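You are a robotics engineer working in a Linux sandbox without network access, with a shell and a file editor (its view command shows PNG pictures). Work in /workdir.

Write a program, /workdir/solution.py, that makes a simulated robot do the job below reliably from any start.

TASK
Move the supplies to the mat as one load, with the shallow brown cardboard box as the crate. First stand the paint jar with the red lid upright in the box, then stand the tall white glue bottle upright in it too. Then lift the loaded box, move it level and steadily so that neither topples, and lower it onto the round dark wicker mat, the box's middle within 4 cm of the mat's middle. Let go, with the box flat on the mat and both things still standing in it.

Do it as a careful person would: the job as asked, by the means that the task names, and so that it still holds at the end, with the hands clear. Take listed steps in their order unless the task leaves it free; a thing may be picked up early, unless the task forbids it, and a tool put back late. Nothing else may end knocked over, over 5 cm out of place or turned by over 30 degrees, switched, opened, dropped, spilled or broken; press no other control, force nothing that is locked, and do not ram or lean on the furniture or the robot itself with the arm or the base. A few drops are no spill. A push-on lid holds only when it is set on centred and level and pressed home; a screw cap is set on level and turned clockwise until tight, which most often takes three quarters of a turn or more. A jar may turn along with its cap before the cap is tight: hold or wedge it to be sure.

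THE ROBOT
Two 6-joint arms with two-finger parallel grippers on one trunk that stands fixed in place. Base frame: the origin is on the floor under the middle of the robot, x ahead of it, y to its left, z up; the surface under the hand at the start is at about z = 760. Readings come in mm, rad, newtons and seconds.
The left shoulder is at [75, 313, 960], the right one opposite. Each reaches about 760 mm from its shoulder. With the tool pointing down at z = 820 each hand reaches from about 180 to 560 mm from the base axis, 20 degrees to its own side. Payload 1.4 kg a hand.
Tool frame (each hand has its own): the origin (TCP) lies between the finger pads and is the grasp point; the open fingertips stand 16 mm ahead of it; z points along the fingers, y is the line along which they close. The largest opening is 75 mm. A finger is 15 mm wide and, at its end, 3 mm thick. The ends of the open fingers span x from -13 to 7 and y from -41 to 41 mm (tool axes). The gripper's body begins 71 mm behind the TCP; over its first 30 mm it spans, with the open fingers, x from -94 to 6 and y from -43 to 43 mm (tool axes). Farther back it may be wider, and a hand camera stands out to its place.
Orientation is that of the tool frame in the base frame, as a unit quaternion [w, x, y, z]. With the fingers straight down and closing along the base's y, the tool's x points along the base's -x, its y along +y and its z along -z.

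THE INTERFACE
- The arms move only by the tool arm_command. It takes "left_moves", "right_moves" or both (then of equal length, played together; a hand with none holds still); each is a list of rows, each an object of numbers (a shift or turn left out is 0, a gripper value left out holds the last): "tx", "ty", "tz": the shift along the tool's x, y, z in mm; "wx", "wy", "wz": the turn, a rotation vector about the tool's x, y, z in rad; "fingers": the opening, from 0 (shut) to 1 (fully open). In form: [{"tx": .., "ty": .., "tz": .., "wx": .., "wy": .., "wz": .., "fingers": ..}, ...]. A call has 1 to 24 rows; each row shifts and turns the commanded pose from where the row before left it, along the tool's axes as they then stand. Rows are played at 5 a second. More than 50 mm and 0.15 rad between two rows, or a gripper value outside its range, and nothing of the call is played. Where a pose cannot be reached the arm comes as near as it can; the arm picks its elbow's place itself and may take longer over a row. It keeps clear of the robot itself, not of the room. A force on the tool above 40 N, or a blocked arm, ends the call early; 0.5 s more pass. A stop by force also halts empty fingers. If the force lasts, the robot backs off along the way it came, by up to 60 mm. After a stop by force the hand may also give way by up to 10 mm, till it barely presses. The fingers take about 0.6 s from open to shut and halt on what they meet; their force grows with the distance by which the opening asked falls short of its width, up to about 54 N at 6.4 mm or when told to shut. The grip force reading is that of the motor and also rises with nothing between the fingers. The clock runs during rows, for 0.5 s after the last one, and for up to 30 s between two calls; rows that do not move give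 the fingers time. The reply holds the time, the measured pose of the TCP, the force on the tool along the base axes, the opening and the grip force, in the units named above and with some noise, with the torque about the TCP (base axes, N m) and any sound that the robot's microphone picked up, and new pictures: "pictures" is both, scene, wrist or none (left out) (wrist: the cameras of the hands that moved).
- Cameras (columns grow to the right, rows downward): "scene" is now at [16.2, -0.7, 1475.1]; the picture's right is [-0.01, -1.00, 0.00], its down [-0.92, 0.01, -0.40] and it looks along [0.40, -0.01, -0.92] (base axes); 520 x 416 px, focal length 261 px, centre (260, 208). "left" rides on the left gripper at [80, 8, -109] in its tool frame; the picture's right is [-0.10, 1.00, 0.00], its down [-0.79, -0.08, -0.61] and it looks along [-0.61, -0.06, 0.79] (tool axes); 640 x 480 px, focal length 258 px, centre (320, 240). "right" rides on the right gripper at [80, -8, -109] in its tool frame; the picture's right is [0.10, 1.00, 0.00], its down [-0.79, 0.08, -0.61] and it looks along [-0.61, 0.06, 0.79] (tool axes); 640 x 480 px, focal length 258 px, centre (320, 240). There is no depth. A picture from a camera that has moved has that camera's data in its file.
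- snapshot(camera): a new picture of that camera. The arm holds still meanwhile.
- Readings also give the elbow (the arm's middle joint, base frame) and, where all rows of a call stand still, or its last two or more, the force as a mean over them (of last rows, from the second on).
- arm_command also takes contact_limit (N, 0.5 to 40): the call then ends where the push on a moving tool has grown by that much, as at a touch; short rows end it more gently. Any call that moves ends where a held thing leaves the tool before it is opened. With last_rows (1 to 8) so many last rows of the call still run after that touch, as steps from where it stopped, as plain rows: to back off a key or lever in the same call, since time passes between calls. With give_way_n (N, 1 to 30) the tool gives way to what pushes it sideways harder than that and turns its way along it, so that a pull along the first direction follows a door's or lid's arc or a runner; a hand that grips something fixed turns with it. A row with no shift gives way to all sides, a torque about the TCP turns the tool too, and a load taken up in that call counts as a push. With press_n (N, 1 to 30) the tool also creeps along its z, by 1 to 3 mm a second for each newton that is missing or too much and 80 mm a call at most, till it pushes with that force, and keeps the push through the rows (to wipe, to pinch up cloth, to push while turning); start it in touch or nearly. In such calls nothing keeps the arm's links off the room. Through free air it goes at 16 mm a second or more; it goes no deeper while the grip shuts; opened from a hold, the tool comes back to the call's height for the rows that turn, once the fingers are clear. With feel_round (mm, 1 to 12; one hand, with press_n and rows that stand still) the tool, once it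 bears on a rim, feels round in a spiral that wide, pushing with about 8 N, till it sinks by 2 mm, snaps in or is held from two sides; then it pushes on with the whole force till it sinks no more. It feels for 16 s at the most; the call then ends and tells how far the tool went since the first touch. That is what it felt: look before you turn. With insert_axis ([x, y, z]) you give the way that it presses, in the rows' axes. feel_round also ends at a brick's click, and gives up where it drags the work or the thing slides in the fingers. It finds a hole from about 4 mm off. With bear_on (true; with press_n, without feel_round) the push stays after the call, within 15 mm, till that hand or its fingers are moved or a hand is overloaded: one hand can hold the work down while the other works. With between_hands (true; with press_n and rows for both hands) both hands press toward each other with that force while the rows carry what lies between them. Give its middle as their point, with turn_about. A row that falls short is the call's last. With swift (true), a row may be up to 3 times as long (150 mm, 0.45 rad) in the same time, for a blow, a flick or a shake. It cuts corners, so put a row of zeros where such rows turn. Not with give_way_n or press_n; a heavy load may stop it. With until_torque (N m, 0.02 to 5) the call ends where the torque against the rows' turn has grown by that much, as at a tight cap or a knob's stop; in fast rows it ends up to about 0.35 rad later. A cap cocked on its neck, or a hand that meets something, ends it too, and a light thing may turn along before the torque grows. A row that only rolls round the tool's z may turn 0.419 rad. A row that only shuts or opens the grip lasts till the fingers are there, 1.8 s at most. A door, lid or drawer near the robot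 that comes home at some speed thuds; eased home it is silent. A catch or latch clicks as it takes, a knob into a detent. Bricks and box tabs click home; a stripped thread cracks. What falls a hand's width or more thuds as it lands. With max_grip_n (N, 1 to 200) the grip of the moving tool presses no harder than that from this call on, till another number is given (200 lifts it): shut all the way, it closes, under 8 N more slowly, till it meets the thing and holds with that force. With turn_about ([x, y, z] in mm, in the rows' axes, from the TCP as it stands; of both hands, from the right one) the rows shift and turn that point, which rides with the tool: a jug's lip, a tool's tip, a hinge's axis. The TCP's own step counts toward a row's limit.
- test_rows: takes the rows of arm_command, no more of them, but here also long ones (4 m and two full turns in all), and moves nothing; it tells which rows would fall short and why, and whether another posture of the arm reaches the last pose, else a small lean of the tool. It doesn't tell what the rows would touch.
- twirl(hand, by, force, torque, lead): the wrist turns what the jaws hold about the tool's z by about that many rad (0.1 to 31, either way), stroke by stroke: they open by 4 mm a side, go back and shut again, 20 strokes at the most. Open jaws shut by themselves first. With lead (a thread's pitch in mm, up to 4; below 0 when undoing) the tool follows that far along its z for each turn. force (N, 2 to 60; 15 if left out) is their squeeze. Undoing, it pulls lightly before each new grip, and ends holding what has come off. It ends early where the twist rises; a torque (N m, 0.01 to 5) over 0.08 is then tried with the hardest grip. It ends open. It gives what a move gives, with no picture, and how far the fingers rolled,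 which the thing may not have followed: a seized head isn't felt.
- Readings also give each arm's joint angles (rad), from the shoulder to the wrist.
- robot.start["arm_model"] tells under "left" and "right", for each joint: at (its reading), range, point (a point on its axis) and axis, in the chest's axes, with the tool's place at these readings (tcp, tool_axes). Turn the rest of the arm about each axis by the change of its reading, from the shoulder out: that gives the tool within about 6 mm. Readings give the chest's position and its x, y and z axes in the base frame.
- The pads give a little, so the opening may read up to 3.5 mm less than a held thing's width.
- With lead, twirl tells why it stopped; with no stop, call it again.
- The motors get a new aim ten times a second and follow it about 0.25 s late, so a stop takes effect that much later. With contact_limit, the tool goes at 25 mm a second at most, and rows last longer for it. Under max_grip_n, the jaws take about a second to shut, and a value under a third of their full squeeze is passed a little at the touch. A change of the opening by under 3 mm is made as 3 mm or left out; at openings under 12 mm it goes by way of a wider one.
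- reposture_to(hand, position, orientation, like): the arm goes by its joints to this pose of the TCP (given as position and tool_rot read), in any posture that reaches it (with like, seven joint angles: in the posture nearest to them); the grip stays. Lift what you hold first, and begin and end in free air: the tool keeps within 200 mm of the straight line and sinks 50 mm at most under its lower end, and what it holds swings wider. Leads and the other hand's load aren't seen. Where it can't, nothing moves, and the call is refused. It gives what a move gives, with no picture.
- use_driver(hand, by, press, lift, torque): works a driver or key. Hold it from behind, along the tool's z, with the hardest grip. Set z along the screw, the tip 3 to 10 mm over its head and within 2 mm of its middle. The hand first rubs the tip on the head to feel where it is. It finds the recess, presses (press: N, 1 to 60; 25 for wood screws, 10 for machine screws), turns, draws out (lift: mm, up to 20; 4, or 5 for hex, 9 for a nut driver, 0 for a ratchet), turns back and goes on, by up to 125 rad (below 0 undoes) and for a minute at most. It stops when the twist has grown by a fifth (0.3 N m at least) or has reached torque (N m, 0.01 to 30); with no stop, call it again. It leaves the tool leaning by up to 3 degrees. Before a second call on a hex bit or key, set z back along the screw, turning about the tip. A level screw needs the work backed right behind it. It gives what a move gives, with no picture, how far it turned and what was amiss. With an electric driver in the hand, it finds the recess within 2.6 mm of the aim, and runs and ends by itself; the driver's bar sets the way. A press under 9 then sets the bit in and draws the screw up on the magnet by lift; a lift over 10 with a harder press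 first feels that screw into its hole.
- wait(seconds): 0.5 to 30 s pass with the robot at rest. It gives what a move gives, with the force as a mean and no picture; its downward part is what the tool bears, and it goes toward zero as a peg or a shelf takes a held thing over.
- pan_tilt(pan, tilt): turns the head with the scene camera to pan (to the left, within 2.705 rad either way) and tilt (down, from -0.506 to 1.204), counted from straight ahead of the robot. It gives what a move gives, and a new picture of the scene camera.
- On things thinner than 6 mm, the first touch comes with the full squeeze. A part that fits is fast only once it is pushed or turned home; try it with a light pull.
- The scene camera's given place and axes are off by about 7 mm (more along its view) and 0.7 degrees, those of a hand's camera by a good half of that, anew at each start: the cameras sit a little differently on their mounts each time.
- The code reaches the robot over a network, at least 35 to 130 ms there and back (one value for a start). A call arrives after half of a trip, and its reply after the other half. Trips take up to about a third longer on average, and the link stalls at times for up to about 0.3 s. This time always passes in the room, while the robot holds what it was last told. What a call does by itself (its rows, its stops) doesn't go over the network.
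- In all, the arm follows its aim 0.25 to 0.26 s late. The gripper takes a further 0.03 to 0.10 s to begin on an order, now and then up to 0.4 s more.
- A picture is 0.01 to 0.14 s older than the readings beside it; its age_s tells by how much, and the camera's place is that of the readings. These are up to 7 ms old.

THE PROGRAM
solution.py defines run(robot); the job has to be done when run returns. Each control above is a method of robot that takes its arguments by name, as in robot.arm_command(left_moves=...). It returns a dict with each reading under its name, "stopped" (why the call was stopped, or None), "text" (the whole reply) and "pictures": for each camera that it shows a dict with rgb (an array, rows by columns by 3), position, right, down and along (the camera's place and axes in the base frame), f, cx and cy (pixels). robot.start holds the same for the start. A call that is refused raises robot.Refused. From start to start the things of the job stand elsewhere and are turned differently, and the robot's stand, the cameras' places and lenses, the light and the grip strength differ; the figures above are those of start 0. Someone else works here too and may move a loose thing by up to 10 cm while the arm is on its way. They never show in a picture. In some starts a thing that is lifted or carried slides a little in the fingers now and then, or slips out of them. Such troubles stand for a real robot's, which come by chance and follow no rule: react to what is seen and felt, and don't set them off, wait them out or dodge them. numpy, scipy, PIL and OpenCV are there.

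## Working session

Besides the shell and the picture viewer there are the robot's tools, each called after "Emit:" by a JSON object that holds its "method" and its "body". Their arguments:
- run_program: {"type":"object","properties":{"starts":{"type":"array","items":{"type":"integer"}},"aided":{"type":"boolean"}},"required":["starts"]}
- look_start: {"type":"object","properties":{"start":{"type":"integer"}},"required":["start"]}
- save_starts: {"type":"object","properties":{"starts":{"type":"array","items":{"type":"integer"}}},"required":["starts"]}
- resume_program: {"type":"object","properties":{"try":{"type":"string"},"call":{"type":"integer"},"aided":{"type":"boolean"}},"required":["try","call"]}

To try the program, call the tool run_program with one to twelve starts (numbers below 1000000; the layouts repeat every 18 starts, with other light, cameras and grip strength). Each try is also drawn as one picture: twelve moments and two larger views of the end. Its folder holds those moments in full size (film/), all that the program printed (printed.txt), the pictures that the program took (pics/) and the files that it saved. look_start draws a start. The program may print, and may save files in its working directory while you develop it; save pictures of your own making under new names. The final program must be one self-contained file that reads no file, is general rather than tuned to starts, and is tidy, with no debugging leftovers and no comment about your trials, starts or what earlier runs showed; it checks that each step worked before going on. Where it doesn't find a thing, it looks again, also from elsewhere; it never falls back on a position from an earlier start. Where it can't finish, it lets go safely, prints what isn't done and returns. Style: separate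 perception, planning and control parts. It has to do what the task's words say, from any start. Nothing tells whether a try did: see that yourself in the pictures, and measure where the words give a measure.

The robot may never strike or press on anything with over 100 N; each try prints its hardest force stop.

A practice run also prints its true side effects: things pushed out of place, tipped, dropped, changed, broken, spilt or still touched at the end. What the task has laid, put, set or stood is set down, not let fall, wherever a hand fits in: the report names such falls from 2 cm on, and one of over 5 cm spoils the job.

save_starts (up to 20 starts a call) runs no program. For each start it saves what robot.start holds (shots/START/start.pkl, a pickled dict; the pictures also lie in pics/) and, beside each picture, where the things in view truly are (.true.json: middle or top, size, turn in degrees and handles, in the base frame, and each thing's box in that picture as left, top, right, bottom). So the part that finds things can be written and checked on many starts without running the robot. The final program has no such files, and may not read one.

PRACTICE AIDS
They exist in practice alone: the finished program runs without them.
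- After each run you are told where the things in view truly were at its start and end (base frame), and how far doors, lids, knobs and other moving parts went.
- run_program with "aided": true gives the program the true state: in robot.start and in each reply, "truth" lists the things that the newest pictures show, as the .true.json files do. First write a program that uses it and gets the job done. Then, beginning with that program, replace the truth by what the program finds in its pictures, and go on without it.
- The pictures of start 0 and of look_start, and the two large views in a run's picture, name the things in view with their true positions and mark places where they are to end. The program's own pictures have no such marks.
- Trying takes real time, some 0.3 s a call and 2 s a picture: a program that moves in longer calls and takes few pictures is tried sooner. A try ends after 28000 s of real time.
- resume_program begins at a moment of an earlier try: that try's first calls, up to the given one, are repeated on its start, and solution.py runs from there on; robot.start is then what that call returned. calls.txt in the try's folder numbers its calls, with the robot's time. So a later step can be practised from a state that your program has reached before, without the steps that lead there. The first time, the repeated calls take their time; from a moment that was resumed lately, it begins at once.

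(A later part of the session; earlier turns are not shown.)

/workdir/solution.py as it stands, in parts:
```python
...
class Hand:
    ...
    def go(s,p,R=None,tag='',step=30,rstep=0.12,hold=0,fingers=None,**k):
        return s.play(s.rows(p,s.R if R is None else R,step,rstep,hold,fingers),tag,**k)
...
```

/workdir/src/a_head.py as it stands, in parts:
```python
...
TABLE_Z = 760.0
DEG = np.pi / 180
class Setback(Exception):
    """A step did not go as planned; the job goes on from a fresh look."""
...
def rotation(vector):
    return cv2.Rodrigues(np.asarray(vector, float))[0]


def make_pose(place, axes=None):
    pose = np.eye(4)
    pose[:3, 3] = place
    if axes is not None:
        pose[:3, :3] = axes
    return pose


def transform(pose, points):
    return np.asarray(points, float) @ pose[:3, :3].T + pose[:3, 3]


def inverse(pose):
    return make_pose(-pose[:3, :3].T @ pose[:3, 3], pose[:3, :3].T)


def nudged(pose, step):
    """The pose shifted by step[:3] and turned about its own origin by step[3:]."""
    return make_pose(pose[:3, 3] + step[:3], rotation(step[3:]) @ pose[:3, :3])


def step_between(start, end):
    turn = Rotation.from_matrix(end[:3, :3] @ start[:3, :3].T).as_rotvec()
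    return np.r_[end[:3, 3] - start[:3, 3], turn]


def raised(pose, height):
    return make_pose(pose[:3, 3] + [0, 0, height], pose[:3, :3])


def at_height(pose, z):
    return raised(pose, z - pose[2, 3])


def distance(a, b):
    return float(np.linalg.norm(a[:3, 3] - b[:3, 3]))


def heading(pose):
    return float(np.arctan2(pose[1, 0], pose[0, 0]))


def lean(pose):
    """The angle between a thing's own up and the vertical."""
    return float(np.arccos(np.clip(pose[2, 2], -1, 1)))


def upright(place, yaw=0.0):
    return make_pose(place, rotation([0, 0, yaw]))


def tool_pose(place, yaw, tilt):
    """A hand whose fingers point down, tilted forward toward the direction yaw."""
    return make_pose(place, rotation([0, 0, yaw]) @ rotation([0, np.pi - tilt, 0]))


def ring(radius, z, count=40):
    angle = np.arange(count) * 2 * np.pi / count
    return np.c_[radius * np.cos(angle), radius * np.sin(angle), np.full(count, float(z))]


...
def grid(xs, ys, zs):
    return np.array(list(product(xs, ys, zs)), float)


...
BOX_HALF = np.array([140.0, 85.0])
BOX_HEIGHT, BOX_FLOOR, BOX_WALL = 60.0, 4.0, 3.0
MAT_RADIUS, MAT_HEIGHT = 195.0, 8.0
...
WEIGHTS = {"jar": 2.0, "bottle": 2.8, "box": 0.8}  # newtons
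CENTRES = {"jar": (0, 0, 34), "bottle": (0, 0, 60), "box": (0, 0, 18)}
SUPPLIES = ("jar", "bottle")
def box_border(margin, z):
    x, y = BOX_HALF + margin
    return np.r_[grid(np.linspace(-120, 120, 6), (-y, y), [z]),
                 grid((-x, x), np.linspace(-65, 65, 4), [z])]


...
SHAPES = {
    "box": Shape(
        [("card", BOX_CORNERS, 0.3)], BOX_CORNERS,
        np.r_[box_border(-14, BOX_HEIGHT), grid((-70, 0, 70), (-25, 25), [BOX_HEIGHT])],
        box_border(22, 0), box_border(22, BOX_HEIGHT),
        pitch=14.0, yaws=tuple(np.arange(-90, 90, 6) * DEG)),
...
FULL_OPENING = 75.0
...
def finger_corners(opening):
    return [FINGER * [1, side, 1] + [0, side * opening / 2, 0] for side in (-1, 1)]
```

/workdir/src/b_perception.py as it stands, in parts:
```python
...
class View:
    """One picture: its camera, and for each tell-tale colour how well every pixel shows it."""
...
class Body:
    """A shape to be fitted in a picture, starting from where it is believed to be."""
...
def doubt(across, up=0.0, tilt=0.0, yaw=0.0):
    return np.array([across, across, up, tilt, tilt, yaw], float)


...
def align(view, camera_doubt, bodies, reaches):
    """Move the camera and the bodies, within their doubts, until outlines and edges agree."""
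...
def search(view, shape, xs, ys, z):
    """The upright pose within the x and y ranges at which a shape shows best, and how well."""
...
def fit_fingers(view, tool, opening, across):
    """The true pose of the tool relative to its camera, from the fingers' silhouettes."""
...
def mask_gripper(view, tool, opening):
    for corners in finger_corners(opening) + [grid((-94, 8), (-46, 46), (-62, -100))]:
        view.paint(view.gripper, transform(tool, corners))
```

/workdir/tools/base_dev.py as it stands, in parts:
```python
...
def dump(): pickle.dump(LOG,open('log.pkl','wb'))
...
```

```bash
cd /workdir; cat tools/calib.py | head -80; cat tools/vis.py | head -60; cat tools/list.py
```

```text
import sys,pickle; sys.path.insert(0,'tools')
from vis import *
from PIL import Image
np.set_printoptions(precision=1,suppress=True,linewidth=180,sign=' ')
def q2R(q): return Rot.from_quat([q[1],q[2],q[3],q[0]]).as_matrix()
out=[]
for s in [0,2,3,5,10,11]:
    L=pickle.load(open(f'runs/004_start{s}/log.pkl','rb')); th={}; ims=[]
    for tag,side,cp,cR,r in L:
        for t in r.get('truth',[]):
            if 'centre' in t: th[t['name']]=t
        if tag=='scene': th0=dict(th)
        if tag=='shut': continue
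        for cam,p in r.get('pictures',{}).items():
            if len(th)<4 or 'glue bottle' not in th: continue
            v=View(p)
            tcp=np.array(r[cam+'_position']) if cam!='scene' else v.place
            sol=[('card',placed(BOX,th['gift box'])),('wicker',placed(np.r_[ring(191,1),ring(191,6)],th['wicker mat'])),
                 ('red',placed(np.r_[ring(31,54),ring(31,68)],th['barn red paint jar'])),('purple',placed(np.r_[ring(15,129),ring(15,146)],th['glue bottle']))]
            def scene(x):
                R=rot(np.radians(x[3:])); return tcp+x[:3]+R@(v.place-tcp),R@v.axes,sol
            d=v.rgb.copy()
            x,sd,res=fit(v,scene,np.zeros(6),[15]*3+[4]*3,reaches=(36,24,12,6,3,3),draw=d)
            if cam!='scene': ims.append(cv2.resize(d,(480,360),interpolation=cv2.INTER_AREA))
            out.append((s,cam,r[cam+'_joint angles'] if cam!='scene' else None,tcp,q2R(r[cam+'_tool_rot']) if cam!='scene' else None,x,sd,v.place,v.axes,r.get(cam+'_force'),r.get(cam+'_ft_torque')))
            if s in(2,5): print(s,cam[0],tcp.round(),x,'sd',sd,(abs(res)<1).sum(),len(res),'%.2f'%np.median(abs(res)))
    if s==2: Image.fromarray(np.vstack([np.hstack(ims[i*4:i*4+4]) for i in range(3)])).save('view/a.png')
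pickle.dump(out,open('view/calib.pkl','wb'))
import numpy as np, cv2
from scipy.spatial.transform import Rotation as Rot
def rot(v): return cv2.Rodrigues(np.asarray(v,float))[0]
def ramp(x,a,b): return np.clip((x-a)/(b-a),0,1)
class View:
    def __init__(s,p):
        s.place=np.array(p['position'],float); a=np.array([p['right'],p['down'],p['along']],float).T
        u,_,vt=np.linalg.svd(a); s.axes=u@vt
        s.f=p['f']; s.c=np.array([p['cx'],p['cy']]); rgb=p['rgb']; s.rgb=rgb
        x=rgb[::3,::3].reshape(-1,3).astype(np.float32)+1
        x=x[(x.max(1)<251)&(x.min(1)>0.72*x.max(1))]; w=np.median(x[x.sum(1)>=np.median(x.sum(1))],0)
        s.colour=(cv2.GaussianBlur(rgb.astype(np.float32),(0,0),0.7)+3)/(w+3)
        def ch(c): return np.log(c[...,0]/c[...,1]),np.log(c[...,1]/c[...,2]),c.mean(2)
        rg,gb,v=ch(s.colour)
        s.m=dict(card=ramp(gb,.18,.3)*ramp(rg,.08,.15)*ramp(rg-gb,.2,.05)*ramp(v,.1,.16),
          red=ramp(rg-np.abs(gb),.15,.4)*ramp(v,.06,.1),
          purple=ramp(-gb,.2,.45)*ramp(rg,0.05,.2)*ramp(v,.06,.1))
        rg,gb,v2=ch(cv2.GaussianBlur(s.colour,(0,0),2))
        s.m['wicker']=ramp(v,.75,.55)*ramp(rg,.03,.08)*ramp(rg,.4,.3)*ramp(np.abs(gb),.22,.15)*ramp(v2,.1,.15)
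def project(v,place,axes,P):
    c=(P-place)@axes
    return c[...,:2]/np.maximum(c[...,2:],1)*v.f+v.c
def sample(img,xy):
    return cv2.remap(img,xy[...,0].astype(np.float32),xy[...,1].astype(np.float32),cv2.INTER_LINEAR,borderMode=cv2.BORDER_REPLICATE)
def ring(r,z,n=48,r2=None):
    a=np.arange(n)*2*np.pi/n; return np.c_[r*np.cos(a),(r2 or r)*np.sin(a),np.full(n,z)]
def outline(v,place,axes,P,gap=4):
    """weights of silhouette samples of convex hull of P: idx a, idx b, t, normal"""
    c=(P-place)@axes
    keep=np.flatnonzero(c[:,2]>15)
    if len(keep)<3: return None
    uv=project(v,place,axes,P)
    h=keep[cv2.convexHull(uv[keep].astype(np.float32),returnPoints=False)[:,0]]
    a,b=h,np.roll(h,-1); d=uv[b]-uv[a]; ln=np.linalg.norm(d,axis=1)+1e-9
    cum=np.r_[0,np.cumsum(ln)]; s=np.arange(gap/2,cum[-1],gap)[:3000]
    k=np.searchsorted(cum,s)-1; t=(s-cum[k])/ln[k]
    za,zb=c[a[k],2],c[b[k],2]; t=t*za/(t*za+(1-t)*zb)
    n=np.c_[d[:,1],-d[:,0]]/ln[:,None]
    if ((uv[a]-uv[h].mean(0))*n).sum()<0: n=-n
    return a[k],b[k],t[:,None],n[k]
def edges(v,member,uv,n,reach):
    s=np.arange(-reach-4,reach+5.); xy=uv[:,None]+s[None,:,None]*n[:,None]
    m=sample(v.m[member],xy); H,W=v.colour.shape[:2]
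    drop=(m[:,:-8]+m[:,1:-7]+m[:,2:-6]-m[:,6:-2]-m[:,7:-1]-m[:,8:])/3
    drop=drop+.1*(m[:,3:-5]-m[:,5:-3])
    k=np.argmax(drop*(1-.3*np.abs(s[4:-4])/reach),1); i=np.arange(len(uv))
    ok=drop[i,k]>.5; off=s[4:-4][k]
    t=np.arange(-3,3.01,.5); xy=uv[:,None]+(off[:,None]+t)[...,None]*n[:,None]
    c=sample(v.colour,xy); ax=c[:,-1]-c[:,0]
    g=np.maximum(np.einsum('ijk,ik->ij',np.diff(c,axis=1),ax),0)**3+1e-12
    off=off+(g*(t[1:]+t[:-1])/2).sum(1)/g.sum(1)
    e=uv+off[:,None]*n
    ok&=(e>4).all(1)&(e<[W-5,H-5]).all(1)
    ok&=c[:,-1].max(1)>0.17
    return e,ok
def fit(v,scene,x0,sigma,reaches=(24,12,6,3,3),draw=None):
    """scene(x)-> place, axes, [(member,points)]"""
    x=np.array(x0,float); sigma=np.array(sigma,float)
    for reach in reaches:
        pl,ax,sol=scene(x); obs=[]
import pickle, json, sys, numpy as np
from PIL import Image
a,b=int(sys.argv[1]),int(sys.argv[2])
for i in range(a,b):
    s=pickle.load(open(f'shots/{i}/start.pkl','rb'))
    th={}
    for c in ['scene','left','right']:
        for t in json.load(open(f'shots/{i}/pics/000_{c}.true.json'))['things']:
            if 'centre' in t: th[(t['name'],tuple(t['centre']))]=t
    print(i,'L',s['left_position'],'R',s['right_position'],'head',s['head pan, tilt'],'chest',s['chest position'],'f',s['pictures']['scene']['f'],s['pictures']['left']['f'], s['pictures']['scene']['position'])
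    for k,t in th.items():
        print('    ',t['name'],t['centre'],t['size'],t['yaw'],t.get('foot_top_z'))
```

```bash
cd /workdir; python - <<'E'
import json,pickle
N={'gift box':'box','wicker mat':'mat','barn red paint jar':'jar','glue bottle':'bottle'}
out={}
for i in range(18):
    th={}
    for c in ['scene','left','right']:
        for t in json.load(open(f'shots/{i}/pics/000_{c}.true.json'))['things']:
            if 'centre' in t and t['name'] in N: th[N[t['name']]]=t
    out[i]={k:(v['centre'][0],v['centre'][1],v['yaw']) for k,v in th.items()}
    print(i,out[i])
    if i==0:
        for k,v in th.items(): print(v)
pickle.dump(out,open('view/layouts.pkl','wb'))
E
```

```text
0 {'jar': (479.0, 198.0, 74.0), 'bottle': (472.0, 367.0, 152.0), 'box': (401.0, 32.0, -11.0), 'mat': (490.0, -300.0, -90.0)}
{'name': 'barn red paint jar', 'centre': [479.0, 198.0, 794.0], 'size': [62.0, 62.0, 68.0], 'yaw': 74.0, 'tilt': 0, 'foot_top_z': [760.0, 828.0], 'box': [475, 249, 541, 308]}
{'name': 'glue bottle', 'centre': [472.0, 367.0, 847.0], 'size': [66.0, 42.0, 175.0], 'yaw': 152.0, 'tilt': 0, 'foot_top_z': [760.0, 935.0], 'box': [571, 263, 640, 345]}
{'name': 'gift box', 'centre': [401.0, 32.0, 790.0], 'size': [280.0, 170.0, 60.0], 'yaw': -11.0, 'tilt': 0, 'foot_top_z': [760.0, 820.0], 'box': [323, 71, 583, 299]}
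{'name': 'wicker mat', 'centre': [490.0, -300.0, 764.0], 'size': [392.0, 392.0, 8.0], 'yaw': -90.0, 'tilt': 0, 'foot_top_z': [760.0, 768.0], 'box': [41, 67, 314, 300]}
1 {'jar': (502.0, 238.0, 70.0), 'bottle': (375.0, 310.0, -82.0), 'box': (490.0, 60.0, 0.0), 'mat': (540.0, -250.0, -90.0)}
2 {'jar': (381.0, 218.0, -1.0), 'bottle': (396.0, 374.0, -125.0), 'box': (440.0, 60.0, 0.0), 'mat': (490.0, -250.0, -90.0)}
3 {'jar': (339.0, 217.0, 11.0), 'bottle': (411.0, 412.0, -71.0), 'box': (390.0, 60.0, 0.0), 'mat': (440.0, -250.0, -90.0)}
4 {'jar': (316.0, 252.0, 10.0), 'bottle': (452.0, 352.0, 114.0), 'box': (440.0, 10.0, 0.0), 'mat': (490.0, -300.0, -90.0)}
5 {'jar': (399.0, 185.0, 125.0), 'bottle': (452.0, 303.0, -68.0), 'box': (490.0, 10.0, 0.0), 'mat': (540.0, -300.0, -90.0)}
6 {'jar': (412.0, 222.0, 65.0), 'bottle': (506.0, 174.0, 40.0), 'box': (440.0, 10.0, 0.0), 'mat': (490.0, -300.0, -90.0)}
7 {'jar': (536.0, 254.0, -39.0), 'bottle': (498.0, 359.0, 20.0), 'box': (490.0, 60.0, 0.0), 'mat': (540.0, -250.0, -90.0)}
8 {'jar': (412.0, 253.0, -79.0), 'bottle': (490.0, 408.0, 36.0), 'box': (440.0, 110.0, 0.0), 'mat': (490.0, -200.0, -90.0)}
9 {'jar': (339.0, 250.0, 101.0), 'bottle': (497.0, 376.0, -33.0), 'box': (420.0, 105.0, 177.0), 'mat': (490.0, -200.0, -90.0)}
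10 {'jar': (373.0, 259.0, 44.0), 'bottle': (325.0, 395.0, -170.0), 'box': (440.0, 110.0, 0.0), 'mat': (490.0, -200.0, -90.0)}
11 {'jar': (417.0, 308.0, -33.0), 'bottle': (320.0, 439.0, -171.0), 'box': (353.0, 133.0, -1.0), 'mat': (440.0, -200.0, -90.0)}
12 {'jar': (412.0, 358.0, -51.0), 'bottle': (463.0, 456.0, -144.0), 'box': (490.0, 110.0, 0.0), 'mat': (540.0, -200.0, -90.0)}
13 {'jar': (490.0, 163.0, 89.0), 'bottle': (542.0, 294.0, 94.0), 'box': (490.0, 10.0, 0.0), 'mat': (540.0, -300.0, -90.0)}
14 {'jar': (418.0, 223.0, 30.0), 'bottle': (482.0, 415.0, 116.0), 'box': (440.0, 60.0, 0.0), 'mat': (490.0, -250.0, -90.0)}
15 {'jar': (299.0, 176.0, 99.0), 'bottle': (415.0, 244.0, -57.0), 'box': (390.0, 10.0, 0.0), 'mat': (440.0, -300.0, -90.0)}
16 {'jar': (474.0, 282.0, -81.0), 'bottle': (424.0, 379.0, 66.0), 'box': (440.0, 110.0, 0.0), 'mat': (490.0, -200.0, -90.0)}
17 {'jar': (476.0, 242.0, -177.0), 'bottle': (392.0, 380.0, -41.0), 'box': (440.0, 60.0, 0.0), 'mat': (490.0, -250.0, -90.0)}
```

```bash
cd /workdir; cat >> src/b_perception.py <<'E'


def in_box(things, name):
    return bool((np.abs(transform(inverse(things["box"]), things[name][:3, 3])[:2])
                 < BOX_HALF).all())


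def share_on_mat(things, name):
    """How much of a thing's foot lies over the mat."""
    if "mat" not in things or name == "mat":
        return 0.0
    foot = transform(things[name], box_border(-10, 0) if name == "box" else ring(20, 0, 8))
    return float((np.linalg.norm((foot - things["mat"][:3, 3])[:, :2], axis=1) < MAT_RADIUS).mean())


def rested(things, name):
    """A thing's pose, put at the height of what it stands on."""
    if name in SUPPLIES and "box" in things and in_box(things, name):
        return at_height(things[name], things["box"][2, 3] + BOX_FLOOR)
    share = share_on_mat(things, name)
    return at_height(things[name], TABLE_Z + MAT_HEIGHT * (0 if share == 0 else max(share, 0.5)))


def bodies_of(view, things, held, across):
    """The things as bodies to fit, each with its doubt and with those that may hide it."""
    bodies = {}
    for name, pose in things.items():
        unsure = doubt(across, yaw=2 * DEG * (name == "box"))
        if name in held:
            unsure = doubt(3, 5, 2 * DEG, unsure[5])
        elif 0 < share_on_mat(things, name) < 1 or lean(pose) > 0.5 * DEG:
            unsure += doubt(0, 3, 2 * DEG)
        bodies[name] = Body(SHAPES[name], pose, unsure, rides=name in held)

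    def rank(name):
        away = np.linalg.norm((things[name] - view.camera)[:2, 3])
        return {"mat": 2, "box": 1}.get(name, 0), away

    for name, body in bodies.items():
        body.hidden_by = [bodies[other] for other in things if rank(other) < rank(name)]
    return bodies


def seek(view, things, name, span=None):
    """Search a picture for one thing, around its last place or all over the table."""
    xs, ys, z = (150, 760), (-620, 640), TABLE_Z
    if span:
        x, y, z = things[name][:3, 3]
        xs, ys = (x - span, x + span), (y - span, y + span)
    pose, score = search(view, SHAPES[name], xs, ys, z)
    if score < (0.5 if name in SUPPLIES or not span else 0.15):
        return None
    things = {**things, name: pose}
    things[name] = rested(things, name)
    body = bodies_of(view, things, (), 12)[name]
    align(view, doubt(0), [body], (10, 6, 3))
    return body.pose if body.found else None


def fit_things(view, camera_doubt, things, held=(), rough=False):
    """Fit the camera and the things to a picture; rough cameras go by the big things first."""
    bodies = bodies_of(view, things, held, 4)
    if rough:
        big = [bodies[name] for name in ("box", "mat") if name in bodies]
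        align(view, camera_doubt, big, (36, 24, 12, 6))
    align(view, camera_doubt, list(bodies.values()), (14, 8, 5, 3, 3))
    return bodies


def observe(view, camera_doubt, things, held=(), rough=False):
    """The things that a picture shows, at their places; one that has moved is sought anew."""
    camera = view.camera
    bodies = fit_things(view, camera_doubt, things, held, rough)
    strays = [name for name, body in bodies.items()
              if body.visible >= 8 and not body.found and name not in held]
    if strays:
        view.camera = camera
        steady = {name: pose for name, pose in things.items() if name not in strays}
        fit_things(view, camera_doubt, steady, held, rough)
        for name in strays:
            pose = seek(view, things, name, span=130)
            if pose is not None:
                steady[name] = pose
        bodies = fit_things(view, camera_doubt, steady, held)
    return {name: body.pose for name, body in bodies.items() if body.found}
E
cat > src/c_planning.py <<'E'


# ======================================================================================
# Planning
# ======================================================================================

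TRAVEL_Z = 1015.0     # a hand at this height passes over everything
ROOM = 25.0           # wanted between the hand, or what it holds, and anything else
GRASP_HEIGHTS = {"jar": 52.0, "bottle": 146.0, "box": 36.0}
TILTS = {"jar": (20, 15, 25, 30, 10, 35, 40), "bottle": (20, 25, 30, 15, 35, 40, 50, 60),
         "box": (25, 20, 30, 15, 34)}
SWINGS = np.array([0, -15, 15, -30, 30, -45, 45, -60, 60, -80, 80]) * DEG
SLOTS = {"jar": (-58, 0, BOX_FLOOR), "bottle": (42, 0, BOX_FLOOR)}  # balanced about the middle
COLUMNS = {"jar": [(31, 68)], "bottle": [(33, 120), (15, 150), (7, 175)]}  # (radius, height)
PINCH_OPENING = 38.0
BOX_LIFT = 30.0


class Chain:
    """The joints of one arm."""

    JOINTS = [0, 1, 3, 4, 5, 6]
    WEIGHING = np.array([1, 1, 1, 100, 100, 100.0])  # mm that one rad counts for

    def __init__(self, start, side):
        model = start["arm_model"][side]
        chest = make_pose(start["chest position"], np.array(start["chest axes"]).T)
        self.home = np.array(model["at"])[self.JOINTS]
        self.low, self.high = np.array(model["range"])[self.JOINTS].T + [[0.04], [-0.04]]
        self.low[2] += 0.3  # the elbow is never stretched right out
        self.points = transform(chest, np.array(model["point"])[self.JOINTS])
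        self.axes = np.array(model["axis"])[self.JOINTS] @ chest[:3, :3].T
        self.tool = chest @ make_pose(model["tcp"], np.array(model["tool_axes"]).T)
        self.tool[:3, :3] = Rotation.from_matrix(self.tool[:3, :3]).as_matrix()

    def forward(self, joints):
        """The tool's pose, and how it shifts and turns with each joint."""
        pose, points, axes = np.eye(4), [], []
        for point, axis, angle in zip(self.points, self.axes, joints - self.home):
            points.append(transform(pose, point))
            axes.append(pose[:3, :3] @ axis)
            turn = rotation(axis * angle)
            pose = pose @ make_pose(point - turn @ point, turn)
        pose = pose @ self.tool
        return pose, np.c_[np.cross(axes, pose[:3, 3] - points), axes].T

    def solve(self, goal, joints, bounded=True):
        """The joint angles that come nearest to a pose, and by how much they miss it."""
        low, high = (self.low, self.high) if bounded else (-np.inf, np.inf)
        for _ in range(30):
            pose, slopes = self.forward(joints)
            error = step_between(pose, goal) * self.WEIGHING
            slopes = slopes * self.WEIGHING[:, None]
            pull = slopes.T @ error
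            slopes[:, ((joints <= low) & (pull < 0)) | ((joints >= high) & (pull > 0))] = 0
            step = np.linalg.solve(slopes.T @ slopes + 30 * np.eye(6), slopes.T @ error)
            size = np.abs(step).max()
            joints = np.clip(joints + step * min(1, 0.4 / (size + 1e-9)), low, high)
            if size < 1e-4:
                break
        return joints, float(np.linalg.norm(error))

    def ease(self, pose):
        """At least 1 where the arm reaches a pose in comfort, below 0 where it does not."""
        joints, miss = self.solve(pose, self.home)
        return min((joints - self.low).min(), (self.high - joints).min()) / 0.15 - miss

    def bearing(self, place):
        x, y, _ = place - self.points[0]
        return float(np.arctan2(y, x))

    def between(self, start, end, share):
        """A pose on the way that swings about the shoulder from one pose to another."""
        pose = nudged(start, share * step_between(start, end))
        ends = [start[:3, 3], end[:3, 3]]
        bearing = np.interp(share, (0, 1), [self.bearing(place) for place in ends])
        radius = np.interp(share, (0, 1), np.linalg.norm((ends - self.points[0])[:, :2], axis=1))
        pose[:2, 3] = self.points[0, :2] + radius * np.array([np.cos(bearing), np.sin(bearing)])
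        return pose


def hand_points(opening):
    """Points all over the hand, in the tool frame: fingers, body, wrist and camera."""
    fingers = [(corners[:, None] + corners[None]).reshape(-1, 3) / 2
               for corners in finger_corners(opening)]
    across = np.linspace(-94, 6, 5)
    return np.vstack(fingers + [
        grid(across, np.linspace(-43, 43, 5), (-71, -101)),
        grid(across, np.linspace(-50, 50, 5), (-125, -155)),
        grid((35, 60, 80, 100), (-26, 0, 26), (-92, -126))])


def clearance(points, things):
    """The distance from the points to the nearest wall or supply."""
    gaps = [np.inf]
    for name, pose in things.items():
        local = transform(inverse(pose), points)
        if name == "box":
            beyond = np.abs(local[:, :2]) - BOX_HALF + BOX_WALL / 2
            aside = np.linalg.norm(np.maximum(beyond, 0), axis=1) - np.minimum(beyond.max(1), 0)
            gaps.append(np.hypot(aside, np.maximum(local[:, 2] - BOX_HEIGHT, 0)).min())
        for radius, height in COLUMNS.get(name, ()):
            aside = np.maximum(np.linalg.norm(local[:, :2], axis=1) - radius, 0)
            gaps.append(np.hypot(aside, np.maximum(local[:, 2] - height, 0)).min())
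    return float(min(gaps))


def without(things, *names):
    return {name: pose for name, pose in things.items() if name not in names}


def workable(candidates, margins):
    """The candidates whose margins all reach 1, in order; failing those, the best above 0."""
    best, best_margin = None, 0.0
    for candidate in candidates:
        margin = 1.0
        for value in margins(candidate):
            margin = min(margin, value)
            if margin < 1 and margin <= best_margin:
                break
        if margin >= 1:
            yield candidate
        if margin > best_margin:
            best, best_margin = candidate, margin
    if 0 < best_margin < 1:
        yield best


def plan_grasps(chain, things, name):
    """Poses of the hand on a supply, in the supply's frame: the best one for each tilt."""
    points, others = hand_points(FULL_OPENING), without(things, name)
    spot = transform(things[name], [0, 0, GRASP_HEIGHTS[name]])

    def margins(tool):
        yield clearance(transform(tool, points), others) / ROOM
        yield chain.ease(tool)
        yield chain.ease(raised(tool, 90))

    best = [next(workable((tool_pose(spot, chain.bearing(spot) + swing, tilt * DEG)
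                           for swing in SWINGS), margins), None) for tilt in TILTS[name]]
    return [inverse(things[name]) @ tool
            for tool in workable((tool for tool in best if tool is not None), margins)]


def plan_place(chain, things, name, grasps):
    """One of the grasps, and the pose in the box's frame at which it can stand the supply."""
    box, others = things["box"], without(things, name)
    points = hand_points(FULL_OPENING)
    shifts = grid(np.arange(-120, 121, 20), (0, 20, -20), [0])
    slots = SLOTS[name] + shifts[np.argsort(np.linalg.norm(shifts, axis=1), kind="stable")]

    def candidates():
        for slot in slots[np.abs(slots[:, 0]) < BOX_HALF[0] - 45]:
            bearing = chain.bearing(transform(box, slot)) - heading(box)
            for grasp, swing in product(grasps, SWINGS[:5]):
                yield grasp, upright(slot, bearing + swing - np.arctan2(-grasp[0, 1], grasp[1, 1]))

    def margins(candidate):
        grasp, place = candidate
        tool = box @ place @ grasp
        yield clearance(transform(box @ place, SHAPES[name].solid), others) / ROOM
        yield clearance(transform(tool, points), others) / ROOM
        yield chain.ease(tool)
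        yield chain.ease(raised(tool, 90))

    return next(workable(candidates(), margins), None)


def plan_route(chain, things, name, grasp, start, end):
    """The lowest free way for a held supply: tool poses over its start, midway and its end."""
    points = np.vstack([hand_points(FULL_OPENING), transform(inverse(grasp), SHAPES[name].solid)])
    others = without(things, name)

    def candidates():
        for height, swerve in product((90, 110, 140, 175, 210), (0, -50, 50, -100, 100)):
            first, last = (raised(pose, TABLE_Z + height - pose[2, 3]) @ grasp
                           for pose in (start, end))
            middle = chain.between(first, last, 0.5)
            bearing = chain.bearing(middle[:3, 3])
            middle[:2, 3] += swerve * np.array([np.cos(bearing), np.sin(bearing)])
            yield first, middle, last

    def margins(route):
        for a, b in zip(route, route[1:]):
            for share in np.linspace(0, 1, 10):
                yield clearance(transform(chain.between(a, b, share), points), others) / ROOM
        for pose in route:
            yield chain.ease(pose) + 1

    return next(workable(candidates(), margins), None)


def weight_of(things, names):
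    """The weight of some things together, and where it acts."""
    weights = [WEIGHTS[name] for name in names]
    centres = [transform(things[name], CENTRES[name]) for name in names]
    return sum(weights), np.average(centres, axis=0, weights=weights)


def plan_pinch(chain, things, wall, goal):
    """The hand's pose on a long wall (wall = -1: the right one), in the box's frame."""
    box, points = things["box"], hand_points(PINCH_OPENING)
    balance = transform(inverse(box), weight_of(things, ("box",) + SUPPLIES)[1])[0]

    def candidates():
        for shift, tilt in product((0, -12, 12, -25, 25, -40), TILTS["box"]):
            spot = [balance + shift, wall * (BOX_HALF[1] - BOX_WALL / 2), GRASP_HEIGHTS["box"]]
            yield tool_pose(spot, 0, tilt * DEG)

    def margins(pinch):
        yield clearance(transform(box @ pinch, points), without(things, "box")) / (0.6 * ROOM)
        for pose in (box, goal):
            yield chain.ease(raised(pose, BOX_LIFT) @ pinch)

    return next(workable(candidates(), margins), None)
E
cat > src/d_control.py <<'E'


# ======================================================================================
# Control
# ======================================================================================

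class Arm:
    """One arm, moved in true poses although its joints are soft and its readings biased."""

    STIFFNESS = np.array([80, 80, 80, 10, 10, 10]) * 1e3              # N mm per rad
    FRICTION = np.array([0.003, 0.008, 0.006, 0.005, 0.005, 0.004])   # rad of lag
    ROW_TIME = 0.2

    def __init__(self, robot, side):
        self.robot, self.side = robot, side
        self.chain = Chain(robot.start, side)
        self.bias = np.zeros(6)       # the step from the pose read to the true pose
        self.mounts = []              # sightings of where the fingers are, seen from the camera
        self.mount = None             # the camera in the tool frame
        self.weight = 0.0             # of what the hand holds ...
        self.weight_at = np.zeros(3)  # ... and where it acts, in the tool frame
        self.borne = 0.0              # how much of that weight the arm is told to bear
        self.trim = np.zeros((2, 6))  # learnt joint offsets: always, and for a borne weight
        self._take(robot.start)
        self.command = self.read

    @property
    def pose(self):
        return nudged(self.read, self.bias)

    def _take(self, reply):
        def reading(key):
            return reply[f"{self.side}_{key}"]

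        w, x, y, z = reading("tool_rot")
        self.read = make_pose(reading("position"), Rotation.from_quat([x, y, z, w]).as_matrix())
        self.joints = self.chain.solve(
            self.read, np.array(reading("joint angles"))[Chain.JOINTS], bounded=False)[0]
        self.width, self.squeeze = reading("width"), reading("gripper_force")

    def _offset(self, joints, borne):
        """What has to be added to the joint angles for the arm to come to rest at them."""
        pose, slopes = self.chain.forward(joints)
        lift = np.array([0, 0, self.weight])
        torques = slopes.T @ np.r_[lift, np.cross(pose[:3, :3] @ self.weight_at, lift)]
        return self.trim[0] + borne * (self.trim[1] + torques / self.STIFFNESS)

    def _lag(self):
        """How far the joints trail their command, apart from what is known to hold them back."""
        aim = self.chain.solve(self.command, self.joints, bounded=False)[0]
        return aim - self.joints - self._offset(self.joints, self.borne)

    def _play(self, rows, **options):
        for first in range(0, len(rows), 24):
            reply = self.robot.arm_command(
                **{f"{self.side}_moves": rows[first:first + 24]}, **options)
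            self._take(reply)
            if reply["stopped"] or "out of reach" in reply["text"]:
                self.command = self.read
                raise Setback(reply["stopped"] or f"the {self.side} hand fell short")

    def _rows_to(self, aim):
        local = step_between(np.eye(4), inverse(self.command) @ aim)
        count = int(max(np.linalg.norm(local[:3]) / 49, np.linalg.norm(local[3:]) / 0.145)) + 1
        rows = []
        for _ in range(count):
            rows.append(dict(zip(("tx", "ty", "tz", "wx", "wy", "wz"), (local / count).tolist())))
            local[:3] = local[:3] @ rotation(local[3:] / count)
        self.command = aim
        return rows

    def move(self, goal, speed=200.0, borne=None, touching=False):
        """Go smoothly to a true pose, and meanwhile take up or give away the held weight."""
        borne = self.borne if borne is None else borne
        start, end = self.read, nudged(goal, -self.bias)
        length = max(distance(start, end), 330 * np.linalg.norm(step_between(start, end)[3:]),
                     10 * self.weight * abs(borne - self.borne))
        count = max(int(np.ceil(1.5 * length / speed / self.ROW_TIME)), 3)
        joints, lag = self.joints, self._lag()
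        drag = np.clip(lag, -self.FRICTION, self.FRICTION)
        strain = lag - drag
        rows = []
        for time in np.arange(1, count + 1) / count:
            share = time * time * (3 - 2 * time)
            before, joints = joints, self.chain.solve(
                self.chain.between(start, end, share), joints)[0]
            drag = np.clip(drag + 2 * (joints - before), -self.FRICTION, self.FRICTION)
            offset = self._offset(joints, self.borne + share * (borne - self.borne))
            rows += self._rows_to(
                self.chain.forward(joints + offset + drag + (1 - share) * strain)[0])
        self.borne = borne
        self._play(rows + [{"tx": 0.0}])
        if not touching:
            lag = self._lag()
            self.trim[int(borne > 0)] += lag - np.clip(lag, -self.FRICTION, self.FRICTION)

    def is_at(self, goal, within, angle=1.5 * DEG):
        step = step_between(self.pose, goal)
        return np.linalg.norm(step[:3]) < within and np.linalg.norm(step[3:]) < angle

    def relax(self):
        """Stop pushing on whatever the hand touches."""
        self.borne = 0.0
        self._play(self._rows_to(self.chain.forward(self.joints + self.trim[0])[0]) + [{"tx": 0.0}])

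    def grip(self, opening, force=200):
        self._play([{"fingers": opening / FULL_OPENING}] + [{"tx": 0.0}] * 2, max_grip_n=force)

    def expect_weight(self, weight, centre):
        self.weight, self.weight_at = weight, transform(inverse(self.pose), centre)
        self.trim[1] = 0

    def view(self):
        """A new picture of the hand's camera, placed where the hand is believed to be."""
        reply = self.robot.snapshot(camera=self.side)
        self._take(reply)
        view = View(reply["pictures"][self.side])
        if len(self.mounts) < 3 and self.squeeze < 3:
            tool = fit_fingers(view, self.read, self.width, 4)
            if tool is not None:
                self.mounts.append((inverse(self.read) @ tool)[:3, 3])
            shift = np.median(self.mounts, axis=0) if self.mounts else np.zeros(3)
            self.mount = make_pose(-shift) @ inverse(self.read) @ view.camera
        view.camera = self.pose @ self.mount
        mask_gripper(view, self.pose, self.width)
        return view

    def correct(self, view):
        """Take over the hand's true pose from its fitted camera."""
        self.bias = step_between(self.read, view.camera @ inverse(self.mount))
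E
cat > src/e_job.py <<'E'


# ======================================================================================
# The job
# ======================================================================================

HEAD_POSES = ((0.0, 1.0), (0.2, 1.15), (-0.2, 0.85))
PARKS = {"left": tool_pose((200, 600, TRAVEL_Z), 60 * DEG, 30 * DEG),
         "right": tool_pose((200, -580, TRAVEL_Z), -60 * DEG, 30 * DEG)}
GRIPS = {"jar": (55, 65, 40), "bottle": (25, 33, 40), "box": (1, 5, 200)}  # widths, force


class Job:
    def __init__(self, robot):
        self.robot = robot
        self.arms = {side: Arm(robot, side) for side in ("left", "right")}
        self.things = {}
        self.held = {}    # things that move with the hand at work, in its tool frame

    # ---- seeing ----

    def survey(self):
        """Take the arms out of the way and find the four things afresh."""
        for side, arm in self.arms.items():
            if distance(arm.pose, PARKS[side]) > 50:
                self.rise(arm)
                arm.move(PARKS[side])
        for pan, tilt in HEAD_POSES:
            view = View(self.robot.pan_tilt(pan=pan, tilt=tilt)["pictures"]["scene"])
            self.things = {}
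            self.seek_missing(view)
            self.things.update(observe(view, doubt(7, 9, 0.7 * DEG, 0.7 * DEG), self.things))
            if len(self.things) == len(SHAPES):
                return
        raise Setback("not in sight: " + ", ".join(without(SHAPES, *self.things)))

    def seek_missing(self, view):
        for name in ("mat", "box") + SUPPLIES:
            if name not in self.things:
                pose = seek(view, self.things, name)
                if pose is not None:
                    self.things[name] = pose

    def look(self, arm, *needed, rough=False):
        """Bring the things and the hand's true pose up to date; tell if any has been moved."""
        view = arm.view()
        self.things.update({name: arm.pose @ pose for name, pose in self.held.items()})
        unsure = doubt(12, 12, 4 * DEG, 4 * DEG) if rough else doubt(4, 4, DEG, DEG)
        seen = observe(view, unsure, self.things, self.held, rough)
        for name in needed:
            if name not in seen:
                raise Setback(f"the {arm.side} hand does not see the {name}")
        if without(seen, *self.held):
            arm.correct(view)
        moved = any(distance(self.things[name], seen[name]) > 15
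                    for name in without(seen, *self.held))
        self.things.update(seen)
        for name in set(self.held) & set(seen):
            self.held[name] = arm.mount @ inverse(view.camera) @ seen[name]
        return moved

    def overlook(self, arm, name):
        """Look at the box and another thing together, from behind and above."""
        middle = (self.things["box"][:3, 3] + self.things[name][:3, 3]) / 2
        arm.move(tool_pose((max(middle[0] - 100, 290), middle[1], TRAVEL_Z), 0, 20 * DEG))
        self.look(arm, "box", rough=True)

    # ---- handling ----

    def rise(self, arm):
        if arm.pose[2, 3] < TRAVEL_Z - 10:
            arm.move(at_height(arm.pose, TRAVEL_Z))

    def reach_for(self, arm, name, grasp):
        """Come down on a thing stage by stage; False if something was moved meanwhile."""
        top = SHAPES[name].solid[:, 2].max() - grasp[2, 3]
        arm.move(at_height(self.things[name] @ grasp, TRAVEL_Z))
        if self.look(arm, name):
            return False
        for height, within in ((top + 35, 4.0), (0, 2.5)):
            for _ in range(3):
                arm.move(raised(self.things[name] @ grasp, height), speed=120 if height else 60)
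                if self.look(arm, name):
                    self.rise(arm)
                    return False
                if arm.is_at(raised(self.things[name] @ grasp, height), within):
                    break
        return True

    def seize(self, arm, *names):
        """Shut the fingers on the first of some things that are lifted together."""
        arm.grip(0, GRIPS[names[0]][2])
        self.held = {name: inverse(arm.pose) @ self.things[name] for name in names}
        self.check_hold(arm)
        self.look(arm)
        arm.expect_weight(*weight_of(self.things, names))

    def check_hold(self, arm):
        name = next(iter(self.held))
        if not (GRIPS[name][0] < arm.width < GRIPS[name][1] and arm.squeeze > 15):
            raise Setback(f"the {name} is not firmly in the fingers")

    def bring(self, arm, pose, speed, **options):
        """Move the held thing to a pose."""
        arm.move(pose @ inverse(next(iter(self.held.values()))), speed, **options)
        self.check_hold(arm)

    def set_down(self, arm, pose):
        """Lower the held thing until what is under it bears it, and let go."""
        self.bring(arm, raised(pose, 10), 70)
        self.bring(arm, raised(pose, -2), 40, borne=0, touching=True)
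        self.release(arm)

    def release(self, arm):
        for _ in range(8):
            before = arm.pose[2, 3]
            arm.move(raised(arm.pose, -6), 30, borne=0, touching=True)
            if before - arm.pose[2, 3] < 2:
                break
        arm.relax()
        arm.grip(PINCH_OPENING if "box" in self.held else FULL_OPENING)
        self.held = {}
        arm.move(raised(arm.pose, 60), 80)

    # ---- steps ----

    def stow(self, name):
        """Stand a supply in the box."""
        arm = self.arms["left"]
        arm.grip(FULL_OPENING)
        self.overlook(arm, name)
        for _ in range(4):
            plan = plan_place(arm.chain, self.things, name,
                              plan_grasps(arm.chain, self.things, name))
            if plan is None:
                raise Setback(f"no way to bring the {name} to the box")
            if self.reach_for(arm, name, plan[0]):
                break
        else:
            raise Setback(f"the {name} does not stay put")
        self.seize(arm, name)
        origin, place = upright(self.things[name][:3, 3]), plan[1]
        self.bring(arm, raised(origin, 15), 50, borne=1)
        for _ in range(4):
            grasp = inverse(self.held[name])
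            route = plan_route(arm.chain, self.things, name, grasp,
                               arm.pose @ self.held[name], self.things["box"] @ place)
            if route is None:
                raise Setback(f"no free way for the {name}")
            for tool in route:
                self.bring(arm, tool @ inverse(grasp), 110)
                if self.look(arm):
                    break
            else:
                break
        self.set_down(arm, self.things["box"] @ place)

    def goal_of_box(self):
        return upright(self.things["mat"][:3, 3] + [0, 0, MAT_HEIGHT], heading(self.things["box"]))

    def carry(self):
        """Lift the loaded box and set it down on the mat."""
        arm = self.arms["right"]
        arm.grip(FULL_OPENING)
        self.overlook(arm, "mat")
        arm.grip(PINCH_OPENING)
        for _ in range(4):
            pinch = plan_pinch(arm.chain, self.things, -1, self.goal_of_box())
            if pinch is None:
                raise Setback("no way to take hold of the box")
            if self.reach_for(arm, "box", pinch):
                break
        else:
            raise Setback("the box does not stay put")
        self.seize(arm, "box", *SUPPLIES)
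        yaw = heading(self.things["box"])
        spot = self.things["box"][:3, 3].copy()
        self.bring(arm, upright(spot + [0, 0, 10], yaw), 40, borne=1, touching=True)
        spot[2] = TABLE_Z + BOX_LIFT
        for _ in range(14):
            self.bring(arm, upright(spot, yaw), 50)
            self.look(arm)
            way = np.r_[self.things["mat"][:2, 3] - spot[:2], 0]
            if np.linalg.norm(way) < 6:
                break
            if arm.is_at(upright(spot, yaw) @ inverse(self.held["box"]), 8, 2 * DEG):
                spot += way / np.ceil(np.linalg.norm(way) / 80)
        self.set_down(arm, upright([*spot[:2], TABLE_Z + MAT_HEIGHT], yaw))

    def let_go(self):
        for arm in self.arms.values():
            if arm.squeeze > 10 or self.held and arm.borne:
                self.release(arm)
        self.held = {}

    def left_to_do(self):
        steps = [name for name in SUPPLIES if not in_box(self.things, name)]
        if distance(self.things["box"], self.goal_of_box()) > 25:
            steps.append("box")
        return steps


def run(robot):
    job = Job(robot)
    for _ in range(8):
        try:
            job.survey()
            steps = job.left_to_do()
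            if not steps:
                print("done")
                return
            job.carry() if steps[0] == "box" else job.stow(steps[0])
        except Setback as setback:
            print("setback:", setback)
            job.let_go()
    print("not done")
E
cat > tools/dev_tail.py <<'E'


# ---------------- development only ----------------
import pickle, traceback, sys
np.set_printoptions(precision=1, suppress=True, linewidth=200)
_N = {'gift box': 'box', 'wicker mat': 'mat', 'barn red paint jar': 'jar', 'glue bottle': 'bottle'}
_LOG, _TXT, _TRUTH = [], [], {}
_JOB = []
def _note(r):
    for t in r.get('truth', []):
        if t['name'] in _N and 'centre' in t: _TRUTH[_N[t['name']]] = t
class _Spy:
    def __init__(s, robot):
        s._r = robot; s.start = robot.start; s.Refused = robot.Refused; s.t = 0; s.last = robot.start
        _LOG.append(('start', {}, robot.start, None)); _note(robot.start)
    def __getattr__(s, k):
        def call(**a):
            r = getattr(s._r, k)(**a); _note(r); s.t = r['time_s']; s.last = r
            st = None
            if _JOB:
                j = _JOB[0]
                st = {sd: dict(command=a_.command, borne=a_.borne, weight=a_.weight, weight_at=a_.weight_at.copy(), trim=a_.trim.copy(), bias=a_.bias.copy()) for sd, a_ in j.arms.items()}
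            _LOG.append((k, a, r, st))
            if r['stopped']: _TXT.append('   STOPPED ' + r['stopped'])
            return r
        return call
def _tr(names):
    return ' | '.join('%s %s y%.0f t%s z%.0f' % (n, np.array(_TRUTH[n]['centre'][:2]), _TRUTH[n]['yaw'], _TRUTH[n]['tilt'], _TRUTH[n]['foot_top_z'][0]) for n in names if n in _TRUTH)
_move, _grip, _observe, _jinit, _look = Arm.move, Arm.grip, observe, Job.__init__, Job.look
def _jinit2(self, robot):
    _jinit(self, robot); _JOB[:] = [self]
def _move2(self, goal, *a, **k):
    try: _move(self, goal, *a, **k)
    finally:
        e = step_between(goal, self.pose)
        _TXT.append('%3d %5.1f %s %-9s to %s err %s %s w %.1f/%.0f b%d %s' % (len(_LOG) - 1, self.robot.t, self.side[0], sys._getframe(1).f_code.co_name, goal[:3, 3].round(), e[:3], e[3:] / DEG, self.width, self.squeeze, self.borne, _tr(list(_JOB[0].held)[:1])))
def _grip2(self, *a, **k):
    try: _grip(self, *a, **k)
    finally: _TXT.append('%3d %5.1f %s grip %s w %.1f/%.0f %s' % (len(_LOG) - 1, self.robot.t, self.side[0], a, self.width, self.squeeze, _tr(['jar', 'bottle', 'box'])))
_LAST = []
_fit_things = fit_things
def fit_things(*a, **k):
    b = _fit_things(*a, **k); _LAST.append(b); return b
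def observe(view, *a, **k):
    _LAST.clear()
    seen = _observe(view, *a, **k)
    def d(n, b):
        s = '%s %d/%d' % (n, b.matched, b.visible)
        if n in _TRUTH and b.found:
            t = _TRUTH[n]; c = transform(b.pose, [0, 0, t['size'][2] / 2])
            s += ' %s' % (c - t['centre']).round()
        if b.rides or lean(b.pose) > 0.01: s += ' lean %s' % (b.pose[:2, 2] / DEG)
        return s
    _TXT.append('%3d       see%s ' % (len(_LOG) - 1, '*' * (len(_LAST) > 1)) + '; '.join(d(n, b) for n, b in _LAST[-1].items() if b.visible) + (' FIRST ' + str({n: (b.matched, b.visible) for n, b in _LAST[0].items()}) if len(_LAST) > 1 else ''))
    _LOG[-1] = _LOG[-1] + (dict(camera=view.camera, bodies={n: b.pose for n, b in _LAST[-1].items()}, gripper=np.packbits(view.gripper)),)
    return seen
def _look2(self, arm, *a, **k):
    try: return _look(self, arm, *a, **k)
    finally: _TXT.append('            bias %s %s' % (arm.bias[:3], arm.bias[3:] / DEG))
Job.__init__, Arm.move, Arm.grip, Job.look = _jinit2, _move2, _grip2, _look2
_print = print
def print(*a):
    _print(*a); _TXT.append('PRINT ' + ' '.join(map(str, a)))
_run = run
def run(robot):
    _LOG.clear(); _TXT.clear(); _TRUTH.clear(); _JOB.clear()
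    try: _run(_Spy(robot))
    except Exception:
        print(traceback.format_exc()[-900:])
    finally:
        open('trace.txt', 'w').write('\n'.join(_TXT) + '\n')
        pickle.dump(_LOG, open('log.pkl', 'wb'))
E
cat > tools/build.sh <<'E'
#!/bin/bash
cd /workdir
cat src/a_head.py src/b_perception.py src/c_planning.py src/d_control.py src/e_job.py > view/final.py
if [ "$1" = final ]; then cp view/final.py solution.py; else cat view/final.py tools/dev_tail.py > solution.py; fi
python -m py_compile solution.py && wc -l view/final.py
E
chmod +x tools/build.sh; tools/build.sh
cat > tools/t_plan.py <<'E'
import pickle,time,sys
exec(open('view/final.py').read())
np.set_printoptions(precision=0,suppress=True,linewidth=180,sign=' ')
L=pickle.load(open('view/layouts.pkl','rb'))
def yt(T): return 'yaw %4.0f tilt %2.0f'%(np.arctan2(-T[0,1],T[1,1])/DEG, np.arccos(-T[2,2])/DEG)
for s in range(18):
    st=pickle.load(open(f'shots/{s}/start.pkl','rb')); l=Chain(st,'left'); r=Chain(st,'right')
    th={n:upright([x,y,760],((yaw+90)%180-90)*DEG*(n=='box')) for n,(x,y,yaw) in L[s].items()}
    out=f'{s:2d}'; t0=time.time()
    for n in SUPPLIES:
        g=plan_grasps(l,th,n); p=plan_place(l,th,n,g)
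        if p is None: out+=' NONE'; continue
        ro=plan_route(l,th,n,p[0],th[n],th['box']@p[1])
        out+=f' | {n} {yt(th[n]@p[0])} cl {clearance(transform(th[n]@p[0],hand_points(75)),without(th,n)):.0f} -> {p[1][:2,3]} {yt(th["box"]@p[1]@p[0])[:8]} z {ro[0][2,3]-p[0][2,3]-760:.0f} sw {distance(ro[1],l.between(ro[0],ro[2],.5)):.0f}'
        th[n]=th['box']@p[1]
    goal=upright(th['mat'][:3,3]+[0,0,8],heading(th['box']))
    p=plan_pinch(r,th,-1,goal)
    out+=f' | pinch {p[0,3]:.0f} {yt(p)[9:]} e {r.ease(th["box"]@p):.1f} {r.ease(goal@p):.1f} cl {clearance(transform(th["box"]@p,hand_points(38)),without(th,"box")):.0f}' if p is not None else 'NO PINCH'
    print(out,'%.1fs'%(time.time()-t0))
E
python tools/t_plan.py
```

```text
1047 view/final.py
 0 | jar yaw  -14 tilt 20 cl 45 -> [-58.   0.] yaw  -42 z 90 sw 0 | bottle yaw    9 tilt 20 cl 230 -> [ 42.   0.] yaw  -36 z 90 sw 0 | pinch 0 tilt 34 e 6.8 6.2 cl 17 0.1s
 1 | jar yaw    7 tilt 20 cl 29 -> [-58.   0.] yaw  -33 z 90 sw 0 | bottle yaw    2 tilt 30 cl 145 -> [ 42.   0.] yaw  -27 z 90 sw 0 | pinch 0 tilt 34 e 7.6 8.2 cl 17 0.2s
 2 | jar yaw  -14 tilt 20 cl 29 -> [-58.   0.] yaw  -37 z 90 sw 0 | bottle yaw   12 tilt 25 cl 204 -> [ 42.   0.] yaw  -30 z 90 sw 0 | pinch 0 tilt 34 e 7.5 6.5 cl 17 0.1s
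 3 | jar yaw  -17 tilt 20 cl 29 -> [-58.   0.] yaw  -41 z 90 sw 0 | bottle yaw   18 tilt 20 cl 239 -> [ 42.   0.] yaw  -33 z 90 sw 0 | pinch 0 tilt 34 e 7.2 5.0 cl 17 0.1s
 4 | jar yaw  -11 tilt 20 cl 70 -> [-58.   0.] yaw  -42 z 90 sw 0 | bottle yaw    8 tilt 30 cl 229 -> [ 42.   0.] yaw  -34 z 90 sw 0 | pinch 0 tilt 34 e 7.3 6.8 cl 17 0.1s
 5 | jar yaw  -19 tilt 20 cl 44 -> [-58.   0.] yaw  -38 z 90 sw 0 | bottle yaw    0 tilt 35 cl 183 -> [ 42.   0.] yaw  -32 z 90 sw 0 | pinch 0 tilt 34 e 8.0 8.5 cl 17 0.2s
 6 | jar yaw  -28 tilt 20 cl 27 -> [-58.   0.] yaw  -42 z 90 sw 0 | bottle yaw  -16 tilt 30 cl 81 -> [ 42.   0.] yaw  -35 z 90 sw 0 | pinch 0 tilt 34 e 7.3 6.8 cl 17 0.2s
 7 | jar yaw   25 tilt 20 cl 27 -> [-58.   0.] yaw  -33 z 90 sw 0 | bottle yaw    8 tilt 30 cl 189 -> [ 42.   0.] yaw  -27 z 90 sw 0 | pinch 0 tilt 34 e 7.6 8.2 cl 17 0.2s
 8 | jar yaw  -68 tilt 20 cl 28 -> [-58.   0.] yaw  -31 z 90 sw 0 | bottle yaw   14 tilt 20 cl 189 -> [ 42.   0.] yaw  -24 z 90 sw 0 | pinch 0 tilt 34 e 7.2 6.5 cl 17 0.2s
 9 | jar yaw  -70 tilt 20 cl 26 -> [-58.   0.] yaw  -32 z 90 sw 0 | bottle yaw   10 tilt 20 cl 167 -> [ 42.   0.] yaw  -26 z 90 sw 0 | pinch 0 tilt 34 e 7.0 6.3 cl 17 0.2s
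10 | jar yaw   53 tilt 20 cl 26 -> [-58.   0.] yaw  -31 z 90 sw 0 | bottle yaw   20 tilt 20 cl 178 -> [ 42.   0.] yaw  -24 z 90 sw 0 | pinch 0 tilt 34 e 7.3 6.5 cl 17 0.1s
11 | jar yaw    1 tilt 20 cl 42 -> [-58.   0.] yaw  -35 z 90 sw 0 | bottle yaw   28 tilt 20 cl 195 -> [ 42.   0.] yaw  -27 z 90 sw 0 | pinch 0 tilt 34 e 6.7 4.9 cl 17 0.1s
12 | jar yaw    9 tilt 20 cl 29 -> [-58.   0.] yaw  -27 z 90 sw 0 | bottle yaw   21 tilt 25 cl 230 -> [ 42.   0.] yaw  -22 z 90 sw 0 | pinch 0 tilt 34 e 6.1 8.2 cl 17 0.1s
13 | jar yaw  -18 tilt 20 cl 26 -> [-58.   0.] yaw  -38 z 90 sw 0 | bottle yaw   -1 tilt 35 cl 175 -> [ 42.   0.] yaw  -32 z 90 sw 0 | pinch 0 tilt 34 e 8.0 8.5 cl 17 0.3s
14 | jar yaw  -12 tilt 20 cl 33 -> [-58.   0.] yaw  -37 z 90 sw 0 | bottle yaw   15 tilt 25 cl 241 -> [ 42.   0.] yaw  -30 z 90 sw 0 | pinch 0 tilt 34 e 7.5 6.5 cl 17 0.1s
15 | jar yaw  -27 tilt 20 cl 41 -> [-58.   0.] yaw  -47 z 90 sw 0 | bottle yaw   -9 tilt 20 cl 131 -> [ 42.   0.] yaw  -38 z 90 sw 0 | pinch 0 tilt 34 e 6.1 5.3 cl 17 0.1s
16 | jar yaw   43 tilt 20 cl 27 -> [-58.   0.] yaw  -31 z 90 sw 0 | bottle yaw   12 tilt 20 cl 162 -> [ 42.   0.] yaw  -24 z 90 sw 0 | pinch 0 tilt 34 e 7.3 6.5 cl 17 0.1s
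17 | jar yaw   -8 tilt 20 cl 51 -> [-58.   0.] yaw  -37 z 90 sw 0 | bottle yaw   14 tilt 25 cl 209 -> [ 42.   0.] yaw  -30 z 90 sw 0 | pinch 0 tilt 34 e 7.5 6.5 cl 17 0.1s
```

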